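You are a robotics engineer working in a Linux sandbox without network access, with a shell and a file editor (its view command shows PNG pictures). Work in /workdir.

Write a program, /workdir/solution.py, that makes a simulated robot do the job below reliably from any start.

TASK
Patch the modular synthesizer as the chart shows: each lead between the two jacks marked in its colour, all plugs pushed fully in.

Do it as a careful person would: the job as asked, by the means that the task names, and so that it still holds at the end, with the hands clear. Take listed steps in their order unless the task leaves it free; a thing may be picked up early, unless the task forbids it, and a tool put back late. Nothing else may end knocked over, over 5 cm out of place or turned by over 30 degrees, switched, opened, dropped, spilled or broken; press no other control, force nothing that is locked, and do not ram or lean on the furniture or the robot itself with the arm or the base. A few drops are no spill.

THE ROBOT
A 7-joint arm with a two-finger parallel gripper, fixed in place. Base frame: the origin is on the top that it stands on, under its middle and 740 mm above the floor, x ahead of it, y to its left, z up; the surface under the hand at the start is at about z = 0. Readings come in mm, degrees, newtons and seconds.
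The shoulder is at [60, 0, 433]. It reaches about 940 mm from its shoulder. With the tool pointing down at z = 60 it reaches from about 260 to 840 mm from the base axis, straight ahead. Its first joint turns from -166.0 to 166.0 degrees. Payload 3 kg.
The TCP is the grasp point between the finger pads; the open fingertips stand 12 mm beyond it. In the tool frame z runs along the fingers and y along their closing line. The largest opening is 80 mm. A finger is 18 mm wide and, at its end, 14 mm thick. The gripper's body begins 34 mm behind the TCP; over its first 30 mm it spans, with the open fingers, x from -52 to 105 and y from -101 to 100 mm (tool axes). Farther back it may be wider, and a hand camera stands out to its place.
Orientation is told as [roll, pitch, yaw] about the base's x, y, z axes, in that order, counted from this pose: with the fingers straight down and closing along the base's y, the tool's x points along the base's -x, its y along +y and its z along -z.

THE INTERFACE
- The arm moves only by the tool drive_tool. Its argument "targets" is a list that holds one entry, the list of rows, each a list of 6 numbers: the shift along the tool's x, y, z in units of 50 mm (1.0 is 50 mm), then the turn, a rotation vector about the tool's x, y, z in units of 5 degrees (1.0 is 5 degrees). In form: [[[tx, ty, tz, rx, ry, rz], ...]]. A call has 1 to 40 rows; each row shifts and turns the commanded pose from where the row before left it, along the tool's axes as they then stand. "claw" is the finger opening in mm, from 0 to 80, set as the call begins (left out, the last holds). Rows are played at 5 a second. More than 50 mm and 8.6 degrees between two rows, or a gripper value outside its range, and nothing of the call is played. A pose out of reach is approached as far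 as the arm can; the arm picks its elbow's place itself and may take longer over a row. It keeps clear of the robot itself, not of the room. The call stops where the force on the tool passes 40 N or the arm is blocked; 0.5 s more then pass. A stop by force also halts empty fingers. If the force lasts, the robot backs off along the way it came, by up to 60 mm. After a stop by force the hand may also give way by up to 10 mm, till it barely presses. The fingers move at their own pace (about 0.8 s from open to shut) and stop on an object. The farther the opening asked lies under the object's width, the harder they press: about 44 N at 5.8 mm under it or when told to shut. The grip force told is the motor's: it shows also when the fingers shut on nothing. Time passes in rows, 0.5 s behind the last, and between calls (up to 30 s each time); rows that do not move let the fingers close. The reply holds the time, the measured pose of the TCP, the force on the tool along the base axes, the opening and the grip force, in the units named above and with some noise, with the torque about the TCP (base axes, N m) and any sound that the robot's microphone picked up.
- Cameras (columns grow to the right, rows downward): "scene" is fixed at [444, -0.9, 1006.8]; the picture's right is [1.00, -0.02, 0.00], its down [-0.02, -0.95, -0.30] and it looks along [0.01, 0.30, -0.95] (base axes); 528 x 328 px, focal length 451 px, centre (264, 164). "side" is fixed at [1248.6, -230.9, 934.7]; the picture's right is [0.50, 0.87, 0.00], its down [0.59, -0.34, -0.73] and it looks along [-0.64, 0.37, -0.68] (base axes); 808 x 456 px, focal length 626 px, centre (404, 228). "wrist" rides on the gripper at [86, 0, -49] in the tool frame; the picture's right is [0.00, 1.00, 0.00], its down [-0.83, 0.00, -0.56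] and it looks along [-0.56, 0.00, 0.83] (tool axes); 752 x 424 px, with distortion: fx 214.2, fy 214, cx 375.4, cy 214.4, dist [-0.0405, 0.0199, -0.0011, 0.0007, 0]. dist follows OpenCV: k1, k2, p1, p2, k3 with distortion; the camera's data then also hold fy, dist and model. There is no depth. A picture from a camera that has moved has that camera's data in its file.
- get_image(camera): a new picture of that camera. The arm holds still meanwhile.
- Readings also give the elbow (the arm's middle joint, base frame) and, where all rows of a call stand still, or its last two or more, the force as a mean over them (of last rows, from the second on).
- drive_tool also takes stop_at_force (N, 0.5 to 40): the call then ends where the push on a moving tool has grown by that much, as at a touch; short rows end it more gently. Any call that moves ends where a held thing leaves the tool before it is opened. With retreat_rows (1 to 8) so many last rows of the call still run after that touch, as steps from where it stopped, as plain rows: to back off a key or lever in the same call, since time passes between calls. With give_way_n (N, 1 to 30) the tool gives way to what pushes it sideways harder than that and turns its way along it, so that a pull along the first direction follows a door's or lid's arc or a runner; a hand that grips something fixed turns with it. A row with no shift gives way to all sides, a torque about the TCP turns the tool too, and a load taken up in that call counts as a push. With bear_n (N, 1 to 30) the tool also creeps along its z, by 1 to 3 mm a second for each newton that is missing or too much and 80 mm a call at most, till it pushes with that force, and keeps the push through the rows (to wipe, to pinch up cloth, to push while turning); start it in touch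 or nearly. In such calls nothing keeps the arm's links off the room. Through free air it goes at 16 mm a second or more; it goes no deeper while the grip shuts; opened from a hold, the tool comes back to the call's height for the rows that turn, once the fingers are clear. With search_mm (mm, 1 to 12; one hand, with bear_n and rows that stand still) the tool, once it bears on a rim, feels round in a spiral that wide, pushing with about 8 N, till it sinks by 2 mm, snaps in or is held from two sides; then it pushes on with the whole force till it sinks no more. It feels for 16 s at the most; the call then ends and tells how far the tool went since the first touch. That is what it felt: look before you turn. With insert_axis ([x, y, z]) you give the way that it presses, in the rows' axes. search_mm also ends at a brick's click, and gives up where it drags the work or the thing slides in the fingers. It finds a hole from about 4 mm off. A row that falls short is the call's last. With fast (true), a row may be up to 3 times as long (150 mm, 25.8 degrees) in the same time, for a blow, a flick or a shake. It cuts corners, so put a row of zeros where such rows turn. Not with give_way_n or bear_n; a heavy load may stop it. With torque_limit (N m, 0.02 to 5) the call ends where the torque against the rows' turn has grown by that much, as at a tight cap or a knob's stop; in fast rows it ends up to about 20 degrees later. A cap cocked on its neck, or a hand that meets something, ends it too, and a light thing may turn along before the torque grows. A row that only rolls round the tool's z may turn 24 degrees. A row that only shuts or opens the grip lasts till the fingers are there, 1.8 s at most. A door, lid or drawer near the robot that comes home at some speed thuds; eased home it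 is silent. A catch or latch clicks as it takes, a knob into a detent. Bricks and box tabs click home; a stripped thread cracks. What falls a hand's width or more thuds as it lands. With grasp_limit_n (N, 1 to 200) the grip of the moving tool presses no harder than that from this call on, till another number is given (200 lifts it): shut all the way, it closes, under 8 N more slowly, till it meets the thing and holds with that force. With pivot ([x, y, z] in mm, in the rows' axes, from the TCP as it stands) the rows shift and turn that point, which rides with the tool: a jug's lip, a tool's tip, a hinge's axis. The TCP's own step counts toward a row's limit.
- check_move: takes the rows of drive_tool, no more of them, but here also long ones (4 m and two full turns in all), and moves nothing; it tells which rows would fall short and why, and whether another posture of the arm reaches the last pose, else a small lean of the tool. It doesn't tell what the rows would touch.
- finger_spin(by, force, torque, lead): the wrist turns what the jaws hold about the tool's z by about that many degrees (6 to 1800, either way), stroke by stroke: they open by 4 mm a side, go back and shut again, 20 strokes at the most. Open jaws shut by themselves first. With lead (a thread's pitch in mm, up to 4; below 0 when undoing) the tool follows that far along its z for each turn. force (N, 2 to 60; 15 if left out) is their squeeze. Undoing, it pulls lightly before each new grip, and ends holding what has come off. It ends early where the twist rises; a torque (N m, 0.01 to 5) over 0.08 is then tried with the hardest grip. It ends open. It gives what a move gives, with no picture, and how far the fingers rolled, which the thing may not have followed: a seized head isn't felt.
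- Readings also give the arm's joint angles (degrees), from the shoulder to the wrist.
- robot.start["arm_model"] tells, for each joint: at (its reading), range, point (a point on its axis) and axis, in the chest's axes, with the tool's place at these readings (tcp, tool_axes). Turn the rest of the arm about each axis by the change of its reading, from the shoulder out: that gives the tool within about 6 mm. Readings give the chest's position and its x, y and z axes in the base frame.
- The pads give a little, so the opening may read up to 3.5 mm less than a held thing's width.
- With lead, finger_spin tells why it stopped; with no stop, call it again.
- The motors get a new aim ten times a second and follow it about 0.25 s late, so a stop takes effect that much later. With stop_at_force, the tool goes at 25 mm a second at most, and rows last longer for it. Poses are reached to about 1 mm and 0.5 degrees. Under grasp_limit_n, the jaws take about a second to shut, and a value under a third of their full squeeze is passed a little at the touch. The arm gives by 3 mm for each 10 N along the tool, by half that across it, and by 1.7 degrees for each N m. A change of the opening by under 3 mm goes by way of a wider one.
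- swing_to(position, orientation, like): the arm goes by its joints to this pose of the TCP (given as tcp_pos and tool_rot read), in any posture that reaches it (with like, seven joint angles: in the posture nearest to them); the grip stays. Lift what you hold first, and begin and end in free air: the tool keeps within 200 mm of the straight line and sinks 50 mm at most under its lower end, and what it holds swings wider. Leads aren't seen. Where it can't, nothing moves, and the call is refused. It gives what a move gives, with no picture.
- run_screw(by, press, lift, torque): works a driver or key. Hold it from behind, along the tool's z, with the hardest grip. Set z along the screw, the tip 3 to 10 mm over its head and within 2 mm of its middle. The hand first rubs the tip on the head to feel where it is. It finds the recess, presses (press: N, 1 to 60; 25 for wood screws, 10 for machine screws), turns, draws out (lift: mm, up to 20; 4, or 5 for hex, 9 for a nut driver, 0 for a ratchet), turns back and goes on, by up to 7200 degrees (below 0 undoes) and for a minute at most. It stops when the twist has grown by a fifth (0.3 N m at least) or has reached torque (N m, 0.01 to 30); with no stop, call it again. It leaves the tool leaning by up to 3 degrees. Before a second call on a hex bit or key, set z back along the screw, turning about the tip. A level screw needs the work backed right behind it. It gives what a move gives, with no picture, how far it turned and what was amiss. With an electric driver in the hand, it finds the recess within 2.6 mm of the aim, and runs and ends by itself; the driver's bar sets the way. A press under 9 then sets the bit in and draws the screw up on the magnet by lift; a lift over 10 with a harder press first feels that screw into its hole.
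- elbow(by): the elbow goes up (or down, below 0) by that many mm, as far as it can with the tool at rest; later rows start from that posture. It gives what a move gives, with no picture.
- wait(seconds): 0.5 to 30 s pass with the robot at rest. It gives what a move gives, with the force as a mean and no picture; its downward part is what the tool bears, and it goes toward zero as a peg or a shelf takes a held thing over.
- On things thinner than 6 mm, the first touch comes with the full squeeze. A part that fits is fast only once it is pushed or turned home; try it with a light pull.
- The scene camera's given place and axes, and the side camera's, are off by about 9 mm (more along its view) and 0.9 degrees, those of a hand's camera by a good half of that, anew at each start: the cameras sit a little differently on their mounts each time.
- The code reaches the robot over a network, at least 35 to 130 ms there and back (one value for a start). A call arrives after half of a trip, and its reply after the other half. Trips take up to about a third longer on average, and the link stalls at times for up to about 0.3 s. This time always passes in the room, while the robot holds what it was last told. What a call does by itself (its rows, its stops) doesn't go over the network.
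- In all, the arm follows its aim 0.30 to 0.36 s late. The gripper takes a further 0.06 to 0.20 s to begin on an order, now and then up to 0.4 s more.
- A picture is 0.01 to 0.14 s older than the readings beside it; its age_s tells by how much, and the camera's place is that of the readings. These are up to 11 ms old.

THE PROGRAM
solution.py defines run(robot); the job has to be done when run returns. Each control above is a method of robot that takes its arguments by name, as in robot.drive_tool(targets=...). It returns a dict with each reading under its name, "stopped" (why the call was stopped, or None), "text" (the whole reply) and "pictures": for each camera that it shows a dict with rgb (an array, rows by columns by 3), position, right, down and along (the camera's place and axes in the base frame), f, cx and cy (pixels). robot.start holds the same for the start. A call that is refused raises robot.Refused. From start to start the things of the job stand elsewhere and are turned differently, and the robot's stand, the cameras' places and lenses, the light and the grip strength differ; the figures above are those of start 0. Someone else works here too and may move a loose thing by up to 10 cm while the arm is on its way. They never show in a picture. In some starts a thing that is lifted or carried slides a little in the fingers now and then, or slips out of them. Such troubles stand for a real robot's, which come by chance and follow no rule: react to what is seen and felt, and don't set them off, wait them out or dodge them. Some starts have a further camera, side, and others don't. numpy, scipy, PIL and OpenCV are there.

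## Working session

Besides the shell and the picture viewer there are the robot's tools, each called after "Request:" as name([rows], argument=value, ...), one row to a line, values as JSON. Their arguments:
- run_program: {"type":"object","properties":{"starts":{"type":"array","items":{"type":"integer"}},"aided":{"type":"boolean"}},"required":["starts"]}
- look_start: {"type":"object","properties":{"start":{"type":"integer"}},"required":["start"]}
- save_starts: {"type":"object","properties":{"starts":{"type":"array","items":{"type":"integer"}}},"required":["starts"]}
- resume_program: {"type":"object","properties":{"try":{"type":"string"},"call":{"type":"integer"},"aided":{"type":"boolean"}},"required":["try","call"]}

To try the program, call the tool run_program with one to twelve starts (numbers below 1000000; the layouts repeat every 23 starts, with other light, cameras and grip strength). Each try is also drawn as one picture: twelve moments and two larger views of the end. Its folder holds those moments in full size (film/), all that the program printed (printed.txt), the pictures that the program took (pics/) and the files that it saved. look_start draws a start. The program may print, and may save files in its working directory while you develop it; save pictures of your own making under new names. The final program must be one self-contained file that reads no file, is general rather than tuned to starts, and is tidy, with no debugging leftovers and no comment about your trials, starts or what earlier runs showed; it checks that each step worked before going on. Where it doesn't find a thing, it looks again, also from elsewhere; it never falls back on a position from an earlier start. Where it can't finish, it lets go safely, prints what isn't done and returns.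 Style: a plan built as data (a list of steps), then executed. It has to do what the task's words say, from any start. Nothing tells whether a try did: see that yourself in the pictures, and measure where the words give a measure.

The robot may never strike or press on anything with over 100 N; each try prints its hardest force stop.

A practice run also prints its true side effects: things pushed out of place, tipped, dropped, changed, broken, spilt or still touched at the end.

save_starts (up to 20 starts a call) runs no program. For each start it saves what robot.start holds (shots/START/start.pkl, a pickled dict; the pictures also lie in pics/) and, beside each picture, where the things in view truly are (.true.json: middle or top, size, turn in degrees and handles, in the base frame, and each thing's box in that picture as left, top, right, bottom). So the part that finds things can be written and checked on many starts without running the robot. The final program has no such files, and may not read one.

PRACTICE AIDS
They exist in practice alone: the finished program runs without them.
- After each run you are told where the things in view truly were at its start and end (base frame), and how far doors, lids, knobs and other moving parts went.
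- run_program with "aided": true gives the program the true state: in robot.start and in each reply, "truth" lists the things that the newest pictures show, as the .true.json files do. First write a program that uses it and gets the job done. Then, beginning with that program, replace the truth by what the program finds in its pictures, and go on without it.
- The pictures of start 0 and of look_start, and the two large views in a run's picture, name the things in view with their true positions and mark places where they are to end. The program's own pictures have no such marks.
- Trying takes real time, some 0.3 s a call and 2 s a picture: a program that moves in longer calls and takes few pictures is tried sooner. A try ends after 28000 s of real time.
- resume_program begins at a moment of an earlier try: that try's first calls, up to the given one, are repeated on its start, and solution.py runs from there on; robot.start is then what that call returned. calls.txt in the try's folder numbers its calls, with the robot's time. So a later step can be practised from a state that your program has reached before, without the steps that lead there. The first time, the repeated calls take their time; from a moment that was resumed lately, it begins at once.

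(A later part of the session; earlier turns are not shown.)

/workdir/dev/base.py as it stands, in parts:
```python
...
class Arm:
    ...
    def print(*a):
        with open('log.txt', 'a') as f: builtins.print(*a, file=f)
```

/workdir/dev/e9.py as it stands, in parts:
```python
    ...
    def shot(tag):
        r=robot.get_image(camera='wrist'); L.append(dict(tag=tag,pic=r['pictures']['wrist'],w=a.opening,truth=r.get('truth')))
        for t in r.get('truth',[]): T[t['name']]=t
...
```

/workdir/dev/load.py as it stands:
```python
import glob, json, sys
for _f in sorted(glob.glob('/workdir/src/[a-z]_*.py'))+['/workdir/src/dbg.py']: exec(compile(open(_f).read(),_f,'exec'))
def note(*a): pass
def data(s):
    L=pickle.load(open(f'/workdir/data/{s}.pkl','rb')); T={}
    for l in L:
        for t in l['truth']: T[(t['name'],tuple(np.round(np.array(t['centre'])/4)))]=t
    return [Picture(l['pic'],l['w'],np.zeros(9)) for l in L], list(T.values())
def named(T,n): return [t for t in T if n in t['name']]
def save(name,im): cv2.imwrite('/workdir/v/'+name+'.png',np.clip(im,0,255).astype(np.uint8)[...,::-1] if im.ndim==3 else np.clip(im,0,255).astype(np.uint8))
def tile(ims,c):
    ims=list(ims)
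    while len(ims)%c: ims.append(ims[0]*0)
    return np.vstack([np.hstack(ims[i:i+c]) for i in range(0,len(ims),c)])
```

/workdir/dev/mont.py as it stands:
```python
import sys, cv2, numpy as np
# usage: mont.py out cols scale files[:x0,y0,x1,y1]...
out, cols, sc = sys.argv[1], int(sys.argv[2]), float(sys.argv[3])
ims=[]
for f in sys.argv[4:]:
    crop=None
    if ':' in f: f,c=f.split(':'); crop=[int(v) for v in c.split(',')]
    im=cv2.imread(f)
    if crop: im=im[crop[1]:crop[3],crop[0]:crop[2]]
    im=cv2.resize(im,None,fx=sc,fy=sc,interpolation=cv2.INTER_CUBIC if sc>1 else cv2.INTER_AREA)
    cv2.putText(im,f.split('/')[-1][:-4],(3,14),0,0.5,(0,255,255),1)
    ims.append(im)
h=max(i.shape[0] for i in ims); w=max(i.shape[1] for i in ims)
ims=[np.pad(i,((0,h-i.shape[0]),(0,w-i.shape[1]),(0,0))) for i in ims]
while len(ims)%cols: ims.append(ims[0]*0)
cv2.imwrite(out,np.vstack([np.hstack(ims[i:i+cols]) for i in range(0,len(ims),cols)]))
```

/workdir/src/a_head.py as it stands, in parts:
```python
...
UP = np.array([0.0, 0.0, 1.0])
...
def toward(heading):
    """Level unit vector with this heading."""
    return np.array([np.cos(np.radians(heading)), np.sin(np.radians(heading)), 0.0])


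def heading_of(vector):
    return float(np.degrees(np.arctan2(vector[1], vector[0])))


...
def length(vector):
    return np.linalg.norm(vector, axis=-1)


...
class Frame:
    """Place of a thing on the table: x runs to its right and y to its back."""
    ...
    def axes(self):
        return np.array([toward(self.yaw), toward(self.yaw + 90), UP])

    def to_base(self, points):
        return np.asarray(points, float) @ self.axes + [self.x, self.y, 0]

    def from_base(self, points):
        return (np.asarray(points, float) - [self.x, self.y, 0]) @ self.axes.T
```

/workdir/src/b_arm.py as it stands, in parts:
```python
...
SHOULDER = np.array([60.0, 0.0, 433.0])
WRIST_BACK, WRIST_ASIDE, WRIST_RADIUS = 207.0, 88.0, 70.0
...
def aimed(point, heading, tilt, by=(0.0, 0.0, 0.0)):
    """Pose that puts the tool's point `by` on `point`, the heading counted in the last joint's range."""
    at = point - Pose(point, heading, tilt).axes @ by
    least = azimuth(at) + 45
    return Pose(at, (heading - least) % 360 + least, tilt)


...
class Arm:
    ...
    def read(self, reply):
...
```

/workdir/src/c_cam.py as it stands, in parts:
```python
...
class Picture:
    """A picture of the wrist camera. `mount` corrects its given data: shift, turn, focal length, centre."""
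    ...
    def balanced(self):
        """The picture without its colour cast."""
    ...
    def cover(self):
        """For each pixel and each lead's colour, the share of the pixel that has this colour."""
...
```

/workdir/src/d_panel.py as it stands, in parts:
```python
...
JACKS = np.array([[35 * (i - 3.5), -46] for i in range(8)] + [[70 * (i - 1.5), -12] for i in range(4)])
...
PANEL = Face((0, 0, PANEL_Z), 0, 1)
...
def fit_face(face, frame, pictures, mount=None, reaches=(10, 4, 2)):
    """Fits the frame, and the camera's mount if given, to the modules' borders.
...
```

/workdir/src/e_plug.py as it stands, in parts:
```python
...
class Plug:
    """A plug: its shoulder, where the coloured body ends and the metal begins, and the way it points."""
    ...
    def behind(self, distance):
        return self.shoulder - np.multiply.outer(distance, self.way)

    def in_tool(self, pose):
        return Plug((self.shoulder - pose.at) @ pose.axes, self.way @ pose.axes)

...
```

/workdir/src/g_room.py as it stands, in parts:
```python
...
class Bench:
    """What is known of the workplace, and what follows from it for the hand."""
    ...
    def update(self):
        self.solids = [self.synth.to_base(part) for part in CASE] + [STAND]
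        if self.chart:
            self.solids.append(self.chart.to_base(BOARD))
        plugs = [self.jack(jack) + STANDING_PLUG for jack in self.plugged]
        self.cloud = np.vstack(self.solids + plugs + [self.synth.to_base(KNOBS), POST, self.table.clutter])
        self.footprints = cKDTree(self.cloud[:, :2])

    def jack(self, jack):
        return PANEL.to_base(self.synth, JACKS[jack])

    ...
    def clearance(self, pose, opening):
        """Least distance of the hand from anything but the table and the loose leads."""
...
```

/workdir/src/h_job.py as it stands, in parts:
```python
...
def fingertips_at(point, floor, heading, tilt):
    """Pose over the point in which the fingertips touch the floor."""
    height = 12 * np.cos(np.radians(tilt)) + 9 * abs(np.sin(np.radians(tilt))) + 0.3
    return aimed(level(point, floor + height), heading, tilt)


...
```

```bash
cd /workdir; cat >> dev/load.py <<'E'
def pic(run,n,w=80,mount=None):
    f='/workdir/runs/%s/pics/%03d_wrist'%(run,n); d=json.load(open(f+'.json')); d['rgb']=cv2.imread(f+'.png')[...,::-1]
    return Picture(d,w,pickle.load(open('/workdir/runs/%s/state.pkl'%run,'rb'))['mount'] if mount is None else mount)
def numbers(run): return sorted(int(f.split('/')[-1].split('_')[0]) for f in glob.glob('/workdir/runs/%s/pics/*_wrist.json'%run))
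E
cat > dev/t6.py <<'E'
exec(open('/workdir/dev/load.py').read())
S=Frame(440.55,350.34,-2.84); r='016_start0'
for n in numbers(r):
    if n>275: break
    p=pic(r,n,30)
    f,_,a=fit_face(PANEL,S,[p],reaches=(6,2))
    if a>10: print(n,S.from_base(p.eye).round(),p.axes[:,2].round(1),'agree %d'%a,(PANEL.to_base(f,JACKS[[0,7]])-PANEL.to_base(S,JACKS[[0,7]]))[:,:2].ravel(),p.shot.get('age_s'))
E
python3 dev/t6.py; cat runs/016_start0/pics/262_wrist.json
```

```text
0 [ -91. -384.  407.] [ 0.6 -0.  -0.8] agree 55 [ 1.6  0.   1.6 -0.3] 0.043
3 [ -66. -207.  474.] [ 0.2  0.1 -1. ] agree 65 [ 0.6 -0.6  0.6 -0.9] 0.041
7 [  -9. -111.  343.] [ 0.1  0.9 -0.5] agree 37 [-0.9  0.3 -0.9 -0. ] 0.049
10 [ -10. -153.  211.] [ 0.   0.7 -0.7] agree 56 [ 0.1 -0.1  0.1 -0.2] 0.027
14 [ 10. -46. 211.] [-0.1  0.  -1. ] agree 41 [-0.1 -0.1 -0.1  0.2] 0.054
17 [-10. -40. 310.] [ 0.   0.2 -1. ] agree 64 [-0.1  0.2 -0.1  0.2] 0.047
21 [-22. -40. 210.] [ 0.1 -0.  -1. ] agree 57 [ 0.1  0.   0.1 -0. ] 0.029
24 [-243. -106.  309.] [ 0.1  0.1 -1. ] agree 27 [ 0.4 -1.1  0.3 -1.3] 0.049
28 [-234.   63.  361.] [ 0.1  0.2 -1. ] agree 64 [-0.4 -1.4 -0.4 -1.5] 0.043
31 [140.   3. 360.] [ 0.1  0.1 -1. ] agree 58 [-0.4  1.3 -0.4  1. ] 0.043
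35 [ 231. -167.  329.] [ 0.2  0.  -1. ] agree 38 [0.8 1.6 0.8 1.3] 0.051
38 [   0. -206.  328.] [ 0.2  0.1 -1. ] agree 61 [ 0.7 -0.1  0.7 -0. ] 0.046
43 [ -62. -221.  302.] [ 0.  0. -1.] agree 26 [ 1. -1.  1. -1.] 0.036
46 [-128. -130.  300.] [ 0.  0. -1.] agree 16 [ 0.5 -1.1  0.5 -0.5] 0.027
69 [-128. -170.  169.] [ 0.   0.8 -0.7] agree 50 [-0.7 -1.1 -0.8 -1.7] 0.055
82 [ -64. -220.  299.] [ 0.  0. -1.] agree 25 [ 0.8 -1.1  0.8 -1.4] 0.028
86 [-126. -131.  301.] [ 0.  0. -1.] agree 17 [ 0.3 -1.   0.3 -0.6] 0.024
111 [ -42. -305.  301.] [ 0. -0. -1.] agree 60 [ 1.  -1.6  1.  -1.3] 0.038
114 [ -85. -203.  300.] [ 0.  0. -1.] agree 24 [ 0.8 -0.9  0.8 -1. ] 0.031
137 [ -76. -316.  299.] [ 0. -0. -1.] agree 54 [ 1.  -1.5  1.  -1.4] 0.03
140 [-118. -214.  300.] [ 0.  0. -1.] agree 12 [ -5.9  -0.6  -6.6 -10.8] 0.026
163 [ -83. -316.  300.] [ 0.  0. -1.] agree 50 [ 0.8 -1.5  0.8 -1.4] 0.053
187 [-126. -171.  170.] [ 0.   0.8 -0.7] agree 47 [-0.6 -1.1 -0.7 -1.4] 0.039
199 [ -83. -316.  298.] [ 0. -0. -1.] agree 45 [ 1.2 -1.4  1.2 -1.3] 0.042
231 [  -7. -329.  300.] [ 0. -0. -1.] agree 51 [ 1.1 -1.3  1.1 -1.4] 0.024
234 [ -37. -222.  299.] [ 0.  0. -1.] agree 39 [ 0.7 -0.8  0.7 -0.7] 0.05
256 [-126. -172.  171.] [ 0.   0.8 -0.6] agree 43 [-0.9 -1.2 -0.9 -1.7] 0.05
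262 [-105. -158.   79.] [-0.1  1.  -0.2] agree 24 [-2.2 -0.9 -2.2 -1. ] 0.038
269 [ -98. -185.   83.] [-0.1  1.  -0.2] agree 30 [-1.9 -2.2 -2.  -3.7] 0.04
274 [  91. -249.  301.] [ 0. -0. -1.] agree 61 [ 1.3 -0.1  1.3  0.2] 0.04
{"position": [332.3, 197.3, 76.1], "right": [-0.9876, -0.1573, -0.0016], "down": [-0.0276, 0.1632, 0.9863], "along": [-0.1549, 0.974, -0.1655], "f": 214.2, "cx": 375.4, "cy": 214.4, "fy": 214.0, "dist": [-0.0405, 0.0199, -0.0011, 0.0007, 0], "model": "radial", "age_s": 0.038}
```

```bash
cd /workdir; cat > dev/t7.py <<'E'
exec(open('/workdir/dev/load.py').read())
r='016_start0'; ims=[]
for n,c in ((397,1),(620,2),(972,3),(978,3)):
    p=pic(r,n,8)
    crop=lambda a: cv2.resize(a[230:340,335:405],None,fx=4,fy=4,interpolation=cv2.INTER_NEAREST)
    ims+=[np.vstack([crop(p.balanced*2.5), crop(np.dstack([p.cover[...,c]*255]*2+[p.beside_hand*255]))])]
    print(n,[p.balanced[y,368].round().tolist() for y in (262,275,290,305)], (p.rgb.sum((0,1))/p.balanced.sum((0,1))).round(2).tolist())
save('a',tile(ims,4))
E
python3 dev/t7.py
```

```text
397 [[21.0, 36.0, 68.0], [13.0, 25.0, 47.0], [3.0, 4.0, 11.0], [6.0, 9.0, 19.0]] [1.0399999618530273, 0.9900000095367432, 0.9700000286102295]
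620 [[67.0, 68.0, 70.0], [45.0, 13.0, 13.0], [11.0, 2.0, 1.0], [15.0, 5.0, 4.0]] [1.0399999618530273, 0.9900000095367432, 0.9700000286102295]Traceback (most recent call last):
  File "/workdir/dev/t7.py", line 4, in <module>
    p=pic(r,n,8)
  File "<string>", line 16, in pic
FileNotFoundError: [Errno 2] No such file or directory: '/workdir/runs/016_start0/pics/972_wrist.json'
```

View /workdir/v/a.png

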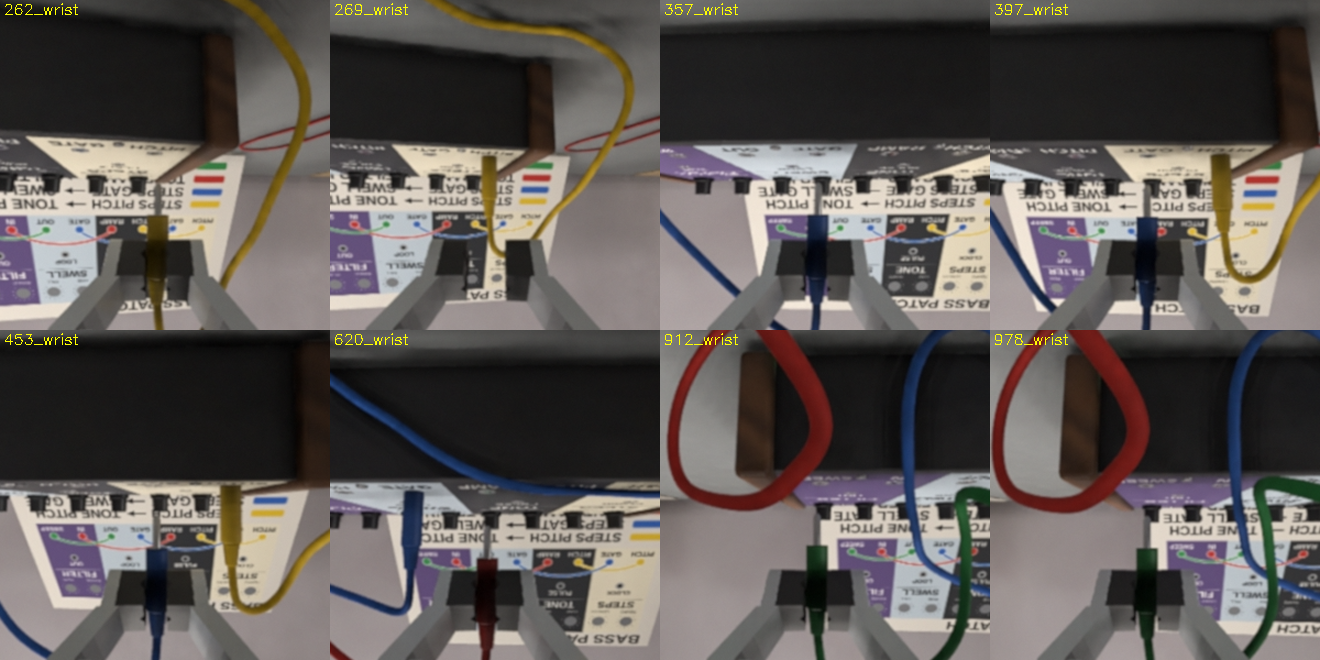

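```bash
cd /workdir; sed -i 's/(972,3)/(912,3)/' dev/t7.py; python3 dev/t7.py | cut -c1-150; python3 - <<'E'
exec(open('/workdir/dev/load.py').read())
for s in range(23):
    P,T=data(s); print(s,[int(np.median(p.rgb)) for p in P[4:8]], 'noise %.1f'%np.median(abs(P[5].rgb-cv2.GaussianBlur(P[5].rgb,None,2))),end='; ')
E
```

```text
397 [[21.0, 36.0, 68.0], [13.0, 25.0, 47.0], [3.0, 4.0, 11.0], [6.0, 9.0, 19.0]] [1.0399999618530273, 0.9900000095367432, 0.9700000286102295]
620 [[67.0, 68.0, 70.0], [45.0, 13.0, 13.0], [11.0, 2.0, 1.0], [15.0, 5.0, 4.0]] [1.0399999618530273, 0.9900000095367432, 0.9700000286102295]
912 [[21.0, 53.0, 29.0], [15.0, 37.0, 19.0], [2.0, 6.0, 3.0], [3.0, 8.0, 3.0]] [1.0299999713897705, 0.9900000095367432, 0.9800000190734863]
978 [[22.0, 54.0, 30.0], [15.0, 40.0, 20.0], [4.0, 8.0, 4.0], [3.0, 8.0, 4.0]] [1.0299999713897705, 0.9900000095367432, 0.9800000190734863]
0 [152, 138, 119, 140] noise 1.0; 1 [135, 125, 143, 149] noise 1.0; 2 [94, 97, 101, 105] noise 1.0; 3 [101, 92, 82, 107] noise 0.8; 4 [148, 121, 119, 131] noise 0.9; 5 [148, 128, 126, 148] noise 1.1; 6 [130, 110, 105, 117] noise 1.1; 7 [156, 130, 137, 143] noise 1.1; 8 [125, 108, 103, 130] noise 0.8; 9 [118, 113, 110, 120] noise 0.9; 10 [118, 116, 105, 127] noise 1.1; 11 [119, 121, 114, 124] noise 0.9; 12 [162, 139, 133, 169] noise 0.9; 13 [125, 110, 101, 121] noise 0.9; 14 [120, 123, 102, 120] noise 1.0; 15 [147, 128, 124, 134] noise 1.1; 16 [131, 112, 112, 130] noise 1.0; 17 [133, 121, 111, 120] noise 1.0; 18 [124, 110, 116, 106] noise 1.0; 19 [125, 122, 122, 131] noise 1.0; 20 [107, 90, 92, 98] noise 0.8; 21 [132, 124, 116, 126] noise 1.0; 22 [107, 95, 88, 109] noise 0.9; 
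```

View /workdir/v/a.png

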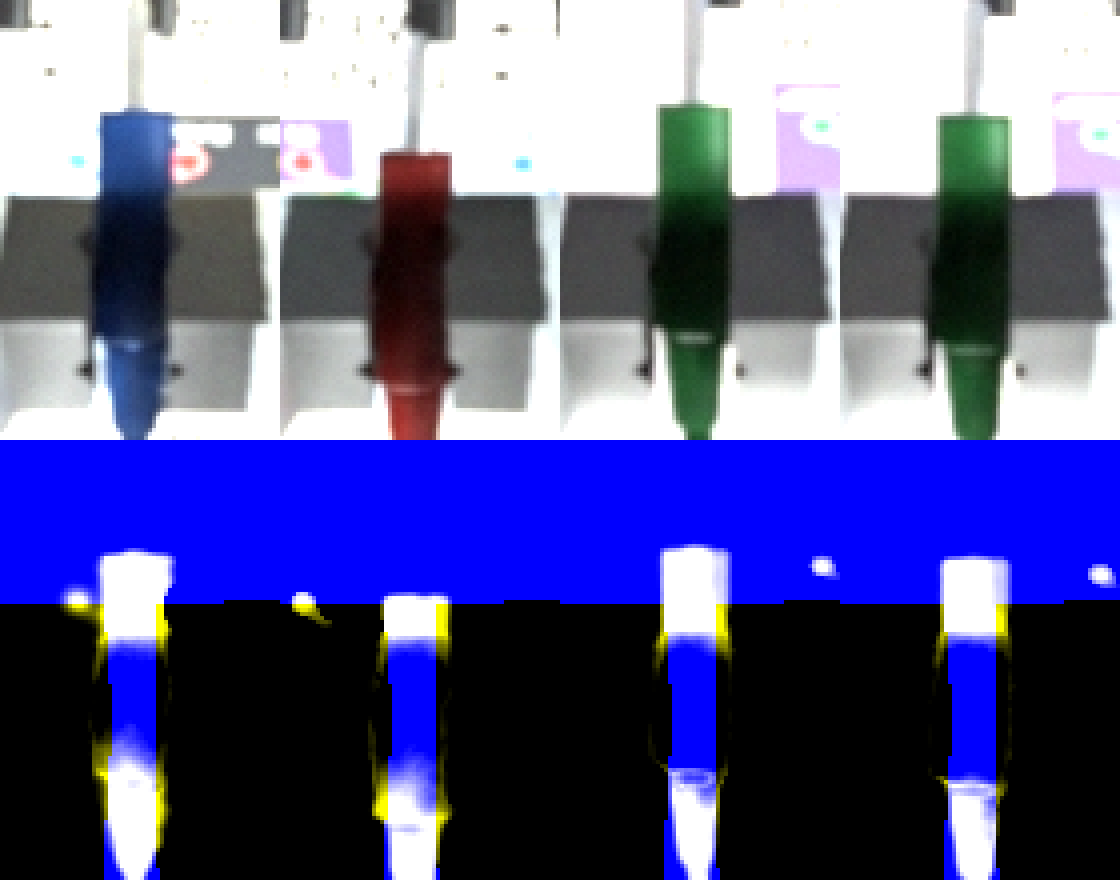

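```bash
cd /workdir; cat > dev/k2.py <<'E'
__name__='x'
exec(open('/workdir/dev/k1.py').read())
cal=pickle.load(open('/workdir/data/cal.pkl','rb'))
def bend(p):
    along=p.axes[:,2]; r=p.at-WRIST_BACK*along-SHOULDER; ahead=r@along; aside=length(r-ahead*along)-88
    d=np.hypot(ahead,aside)
    return heading_of([ahead,aside])-12.1-np.degrees(np.arccos(np.clip((d*d+392.8**2-326.6**2)/(2*d*392.8),-1,1)))
def frame(s):
    c=cal[s][0]; return c if hasattr(c,'x') else Frame(*c)
for s in range(23):
    b=Bench(frame(s)); out=[]
    for j in range(4):
        out.append([next((psi for psi in range(0,90,2) if bend(aimed(b.jack(j)+22*UP,b.front+psi,-46))>lim),99) for lim in (-31,-26)])
    print(s,round(b.synth.x),round(b.synth.y),round(b.synth.yaw),out)
b=Bench(frame(0)); held=Plug(np.array([0,0,0.]),np.array([0,0,1.]))
g=fingertips_at(np.array([400,0,4.75]),0,-90,44); pl=Plug(np.array([400,-20.5,4.75]),toward(-90)).in_tool(g)
for plugged in ([],[0],[2],[0,2]):
    b.plugged={j:0 for j in plugged}; b.update()
    print(plugged,[(psi,round(b.clearance(aimed(b.jack(1)+20.5*UP,b.front+psi,-46,pl.behind(20.5)),14),1)) for psi in range(0,70,8)])
E
python3 dev/k2.py | sed 's/np.float64//g'
```

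```text
0 440 351 -3 [[4, 10], [0, 4], [0, 0], [0, 0]]
1 359 302 6 [[2, 6], [0, 2], [0, 0], [0, 0]]
2 450 282 -6 [[4, 8], [0, 2], [0, 0], [0, 0]]
3 267 -295 -81 [[0, 0], [0, 0], [0, 0], [0, 0]]
4 441 276 -1 [[0, 2], [0, 0], [0, 0], [0, 0]]
5 444 323 11 [[0, 0], [0, 0], [0, 0], [0, 0]]
6 451 290 1 [[0, 0], [0, 0], [0, 0], [0, 0]]
7 460 -47 -46 [[4, 8], [0, 2], [0, 0], [0, 0]]
8 449 260 -9 [[4, 8], [0, 4], [0, 0], [0, 0]]
9 433 293 -1 [[0, 4], [0, 0], [0, 0], [0, 0]]
10 400 306 -6 [[12, 16], [6, 10], [2, 6], [0, 0]]
11 456 258 -11 [[6, 10], [0, 4], [0, 0], [0, 0]]
12 452 343 19 [[0, 0], [0, 0], [0, 0], [0, 0]]
13 535 -107 -64 [[14, 18], [10, 14], [4, 8], [0, 4]]
14 389 312 -6 [[14, 18], [8, 12], [4, 8], [0, 2]]
15 441 310 -2 [[2, 6], [0, 0], [0, 0], [0, 0]]
16 274 -302 -92 [[0, 4], [0, 0], [0, 0], [0, 0]]
17 297 299 15 [[0, 4], [0, 0], [0, 0], [0, 0]]
18 221 -304 -89 [[0, 0], [0, 0], [0, 0], [0, 0]]
19 436 260 -3 [[0, 2], [0, 0], [0, 0], [0, 0]]
20 410 64 -58 [[44, 48], [36, 40], [30, 34], [22, 28]]
21 445 280 0 [[0, 0], [0, 0], [0, 0], [0, 0]]
22 464 -94 -49 [[0, 2], [0, 0], [0, 0], [0, 0]]
[] [(0, (5.8)), (8, (5.3)), (16, (5.3)), (24, (5.3)), (32, (5.3)), (40, (5.3)), (48, (5.3)), (56, (5.4)), (64, (4.3))]
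[0] [(0, (5.8)), (8, (5.3)), (16, (5.3)), (24, (5.3)), (32, (5.3)), (40, (5.3)), (48, (5.3)), (56, (5.4)), (64, (4.3))]
[2] [(0, (5.8)), (8, (3.7)), (16, (-0.5)), (24, (-3.5)), (32, (-6.0)), (40, (-8.7)), (48, (-8.9)), (56, (-8.0)), (64, (-5.8))]
[0, 2] [(0, (5.8)), (8, (3.7)), (16, (-0.5)), (24, (-3.5)), (32, (-6.0)), (40, (-8.7)), (48, (-8.9)), (56, (-8.0)), (64, (-5.8))]
```

```bash
cd /workdir; cut -c1-110 runs/013_start5/printed.txt | head -24; python3 dev/mont.py v/a.png 5 0.62 $(for s in $(seq 0 22); do ls shots/$s/pics/*scene.png | head -1; done) 2>&1 | tail -1
```

```text
(no output)
```

View /workdir/v/a.png

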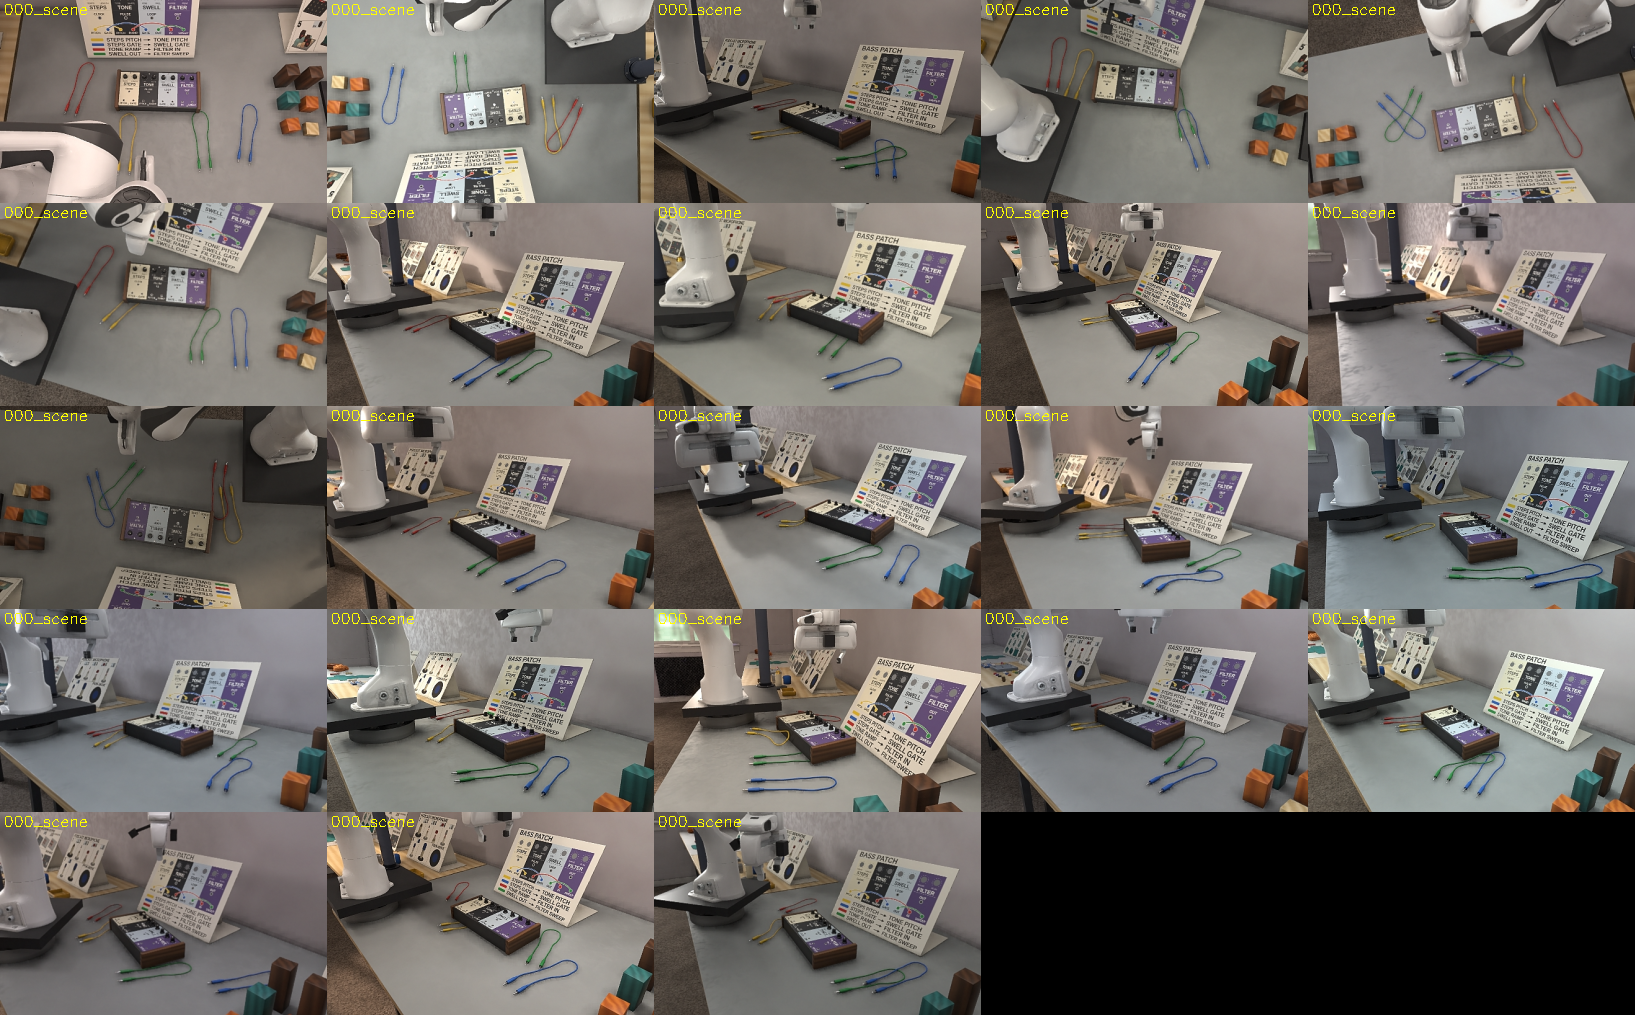

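```bash
cd /workdir; cat > dev/k3.py <<'E'
src=open('/workdir/dev/k2.py').read(); exec(src[:src.index('for s in range(23)')])
for s in (1,3,16,17,18,20):
    b=Bench(frame(s))
    for j in range(3):
        print(s,j,' '.join('%d:(%d,%d,%d)'%(psi,p.stretch,bend(p),b.clearance(p,14)) for psi in (-50,-20,0,12,24,36,48,60) for p in [aimed(b.jack(j)+24*UP,b.front+psi,-46)]))
E
python3 dev/k3.py; grep -i -h 'short\|posture' runs/014_start3/*.txt runs/015_start16/*.txt runs/015_start17/*.txt runs/013_start18/*.txt | cut -c1-260 | head
```

```text
1 0 -50:(258,-74,0) -20:(246,-57,-5) 0:(246,-32,0) 12:(256,-18,8) 24:(271,-5,8) 36:(291,6,8) 48:(313,17,8) 60:(336,26,7)
1 1 -50:(282,-78,8) -20:(260,-51,8) 0:(265,-26,9) 12:(278,-12,8) 24:(296,0,8) 36:(318,12,8) 48:(341,22,8) 60:(364,31,6)
1 2 -50:(305,-80,8) -20:(278,-45,8) 0:(288,-20,9) 12:(303,-7,8) 24:(323,5,8) 36:(346,17,8) 48:(370,27,8) 60:(394,36,6)
3 0 -50:(203,-62,-5) -20:(201,-33,0) 0:(217,-11,-7) 12:(233,0,-8) 24:(252,9,-5) 36:(271,18,7) 48:(290,26,8) 60:(307,32,7)
3 1 -50:(222,-63,0) -20:(220,-30,8) 0:(241,-7,3) 12:(259,3,8) 24:(279,13,8) 36:(299,22,8) 48:(319,30,8) 60:(337,37,6)
3 2 -50:(242,-63,8) -20:(242,-26,8) 0:(266,-4,9) 12:(286,7,8) 24:(307,17,8) 36:(329,26,8) 48:(350,34,8) 60:(369,41,6)
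16 0 -50:(217,-68,-3) -20:(209,-53,-2) 0:(212,-30,8) 12:(222,-16,2) 24:(237,-4,-3) 36:(255,6,-3) 48:(275,15,6) 60:(295,24,7)
16 1 -50:(237,-73,-2) -20:(223,-48,8) 0:(231,-24,9) 12:(244,-11,6) 24:(261,0,8) 36:(281,11,8) 48:(302,21,8) 60:(323,29,6)
16 2 -50:(258,-75,8) -20:(241,-43,8) 0:(252,-19,9) 12:(268,-5,8) 24:(288,5,8) 36:(309,16,8) 48:(331,26,8) 60:(353,34,6)
17 0 -50:(225,-70,-9) -20:(216,-53,-9) 0:(219,-30,-9) 12:(229,-16,-9) 24:(244,-4,-7) 36:(263,6,2) 48:(283,16,8) 60:(304,25,7)
17 1 -50:(246,-74,-5) -20:(231,-49,-8) 0:(238,-24,-8) 12:(251,-11,0) 24:(269,1,8) 36:(289,12,8) 48:(311,21,8) 60:(332,30,6)
17 2 -50:(267,-76,8) -20:(248,-43,6) 0:(260,-19,9) 12:(276,-5,8) 24:(295,6,8) 36:(318,17,8) 48:(340,26,8) 60:(362,34,6)
18 0 -50:(194,-60,-4) -20:(192,-33,-5) 0:(207,-12,-9) 12:(222,-1,-9) 24:(239,8,-9) 36:(258,16,0) 48:(276,24,8) 60:(293,30,7)
18 1 -50:(212,-62,-4) -20:(210,-30,-4) 0:(229,-9,-2) 12:(246,2,6) 24:(266,12,8) 36:(286,21,8) 48:(305,28,8) 60:(323,35,6)
18 2 -50:(231,-63,8) -20:(231,-27,8) 0:(254,-5,9) 12:(273,6,8) 24:(294,16,8) 36:(315,25,8) 48:(335,32,8) 60:(354,39,6)
20 0 -50:(236,-27,8) -20:(235,-62,8) 0:(245,-74,8) 12:(238,-66,8) 24:(231,-53,8) 36:(231,-38,8) 48:(238,-24,8) 60:(251,-10,7)
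20 1 -50:(234,-35,8) -20:(243,-69,8) 0:(244,-71,9) 12:(235,-59,8) 24:(232,-44,8) 36:(236,-29,8) 48:(247,-15,8) 60:(264,-3,6)
20 2 -50:(237,-43,8) -20:(254,-75,8) 0:(244,-65,9) 12:(238,-51,8) 24:(238,-36,8) 36:(247,-21,8) 48:(261,-8,8) 60:(280,3,6)
jack 0 [(0, 6, "row 5, 6 (row 5: the arm would meet the robot's body; short by 15.0 mm and 0.0 degrees; another posture of the arm reaches the last pose)"), (20, 6, "row 5 (row 5: the arm would meet the robot's body; short by 15.0 mm and 0.0 degrees; another p
jack 1 [(0, 6, "row 5 (row 5: the arm would meet the robot's body; short by 11.0 mm and 0.0 degrees; another posture of the arm reaches the last pose)"), (20, 6, None)]
jack 0 [(0, 6, "row 6 (row 6: the arm would meet the robot's body; short by 24.0 mm and 0.0 degrees; no clear posture reaches the last pose from here; it does with the tool turned by [1.0, 15.0, 0.0] degrees about the base axes)"), (20, 6, "row 5 (row 5: the a
jack 0 [(0, 6, "row 5, 6 (row 5: the arm would meet the robot's body; short by 44.0 mm and 0.0 degrees; no clear posture reaches the last pose from here; it does with the tool turned by [-14.0, -4.0, 0.0] degrees about the base axes)"), (20, 6, "row 5 (row 5: 
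jack 1 [(0, 6, "row 5, 6 (row 5: the arm would meet the robot's body; short by 30.0 mm and 0.0 degrees; another posture of the arm reaches the last pose)"), (20, 6, None)]
jack 0 [(0, 6, "row 4, 5, 6 (row 4: the arm would meet the robot's body; short by 14.0 mm and 6.0 degrees; no clear posture reaches the last pose from here; it does with the tool turned by [7.0, 11.0, 8.0] degrees about the base axes)"), (20, 6, "row 3, 4, 5, 
jack 1 [(0, 6, "row 4, 5, 6 (row 4: the arm would meet the robot's body; short by 28.0 mm and 12.0 degrees; another posture of the arm reaches the last pose)"), (20, 6, None)]
jack 2 [(0, 6, "row 4, 6 (row 4: the arm would meet the robot's body; short by 23.0 mm and 11.0 degrees; another posture of the arm reaches the last pose)"), (20, 6, None)]
```

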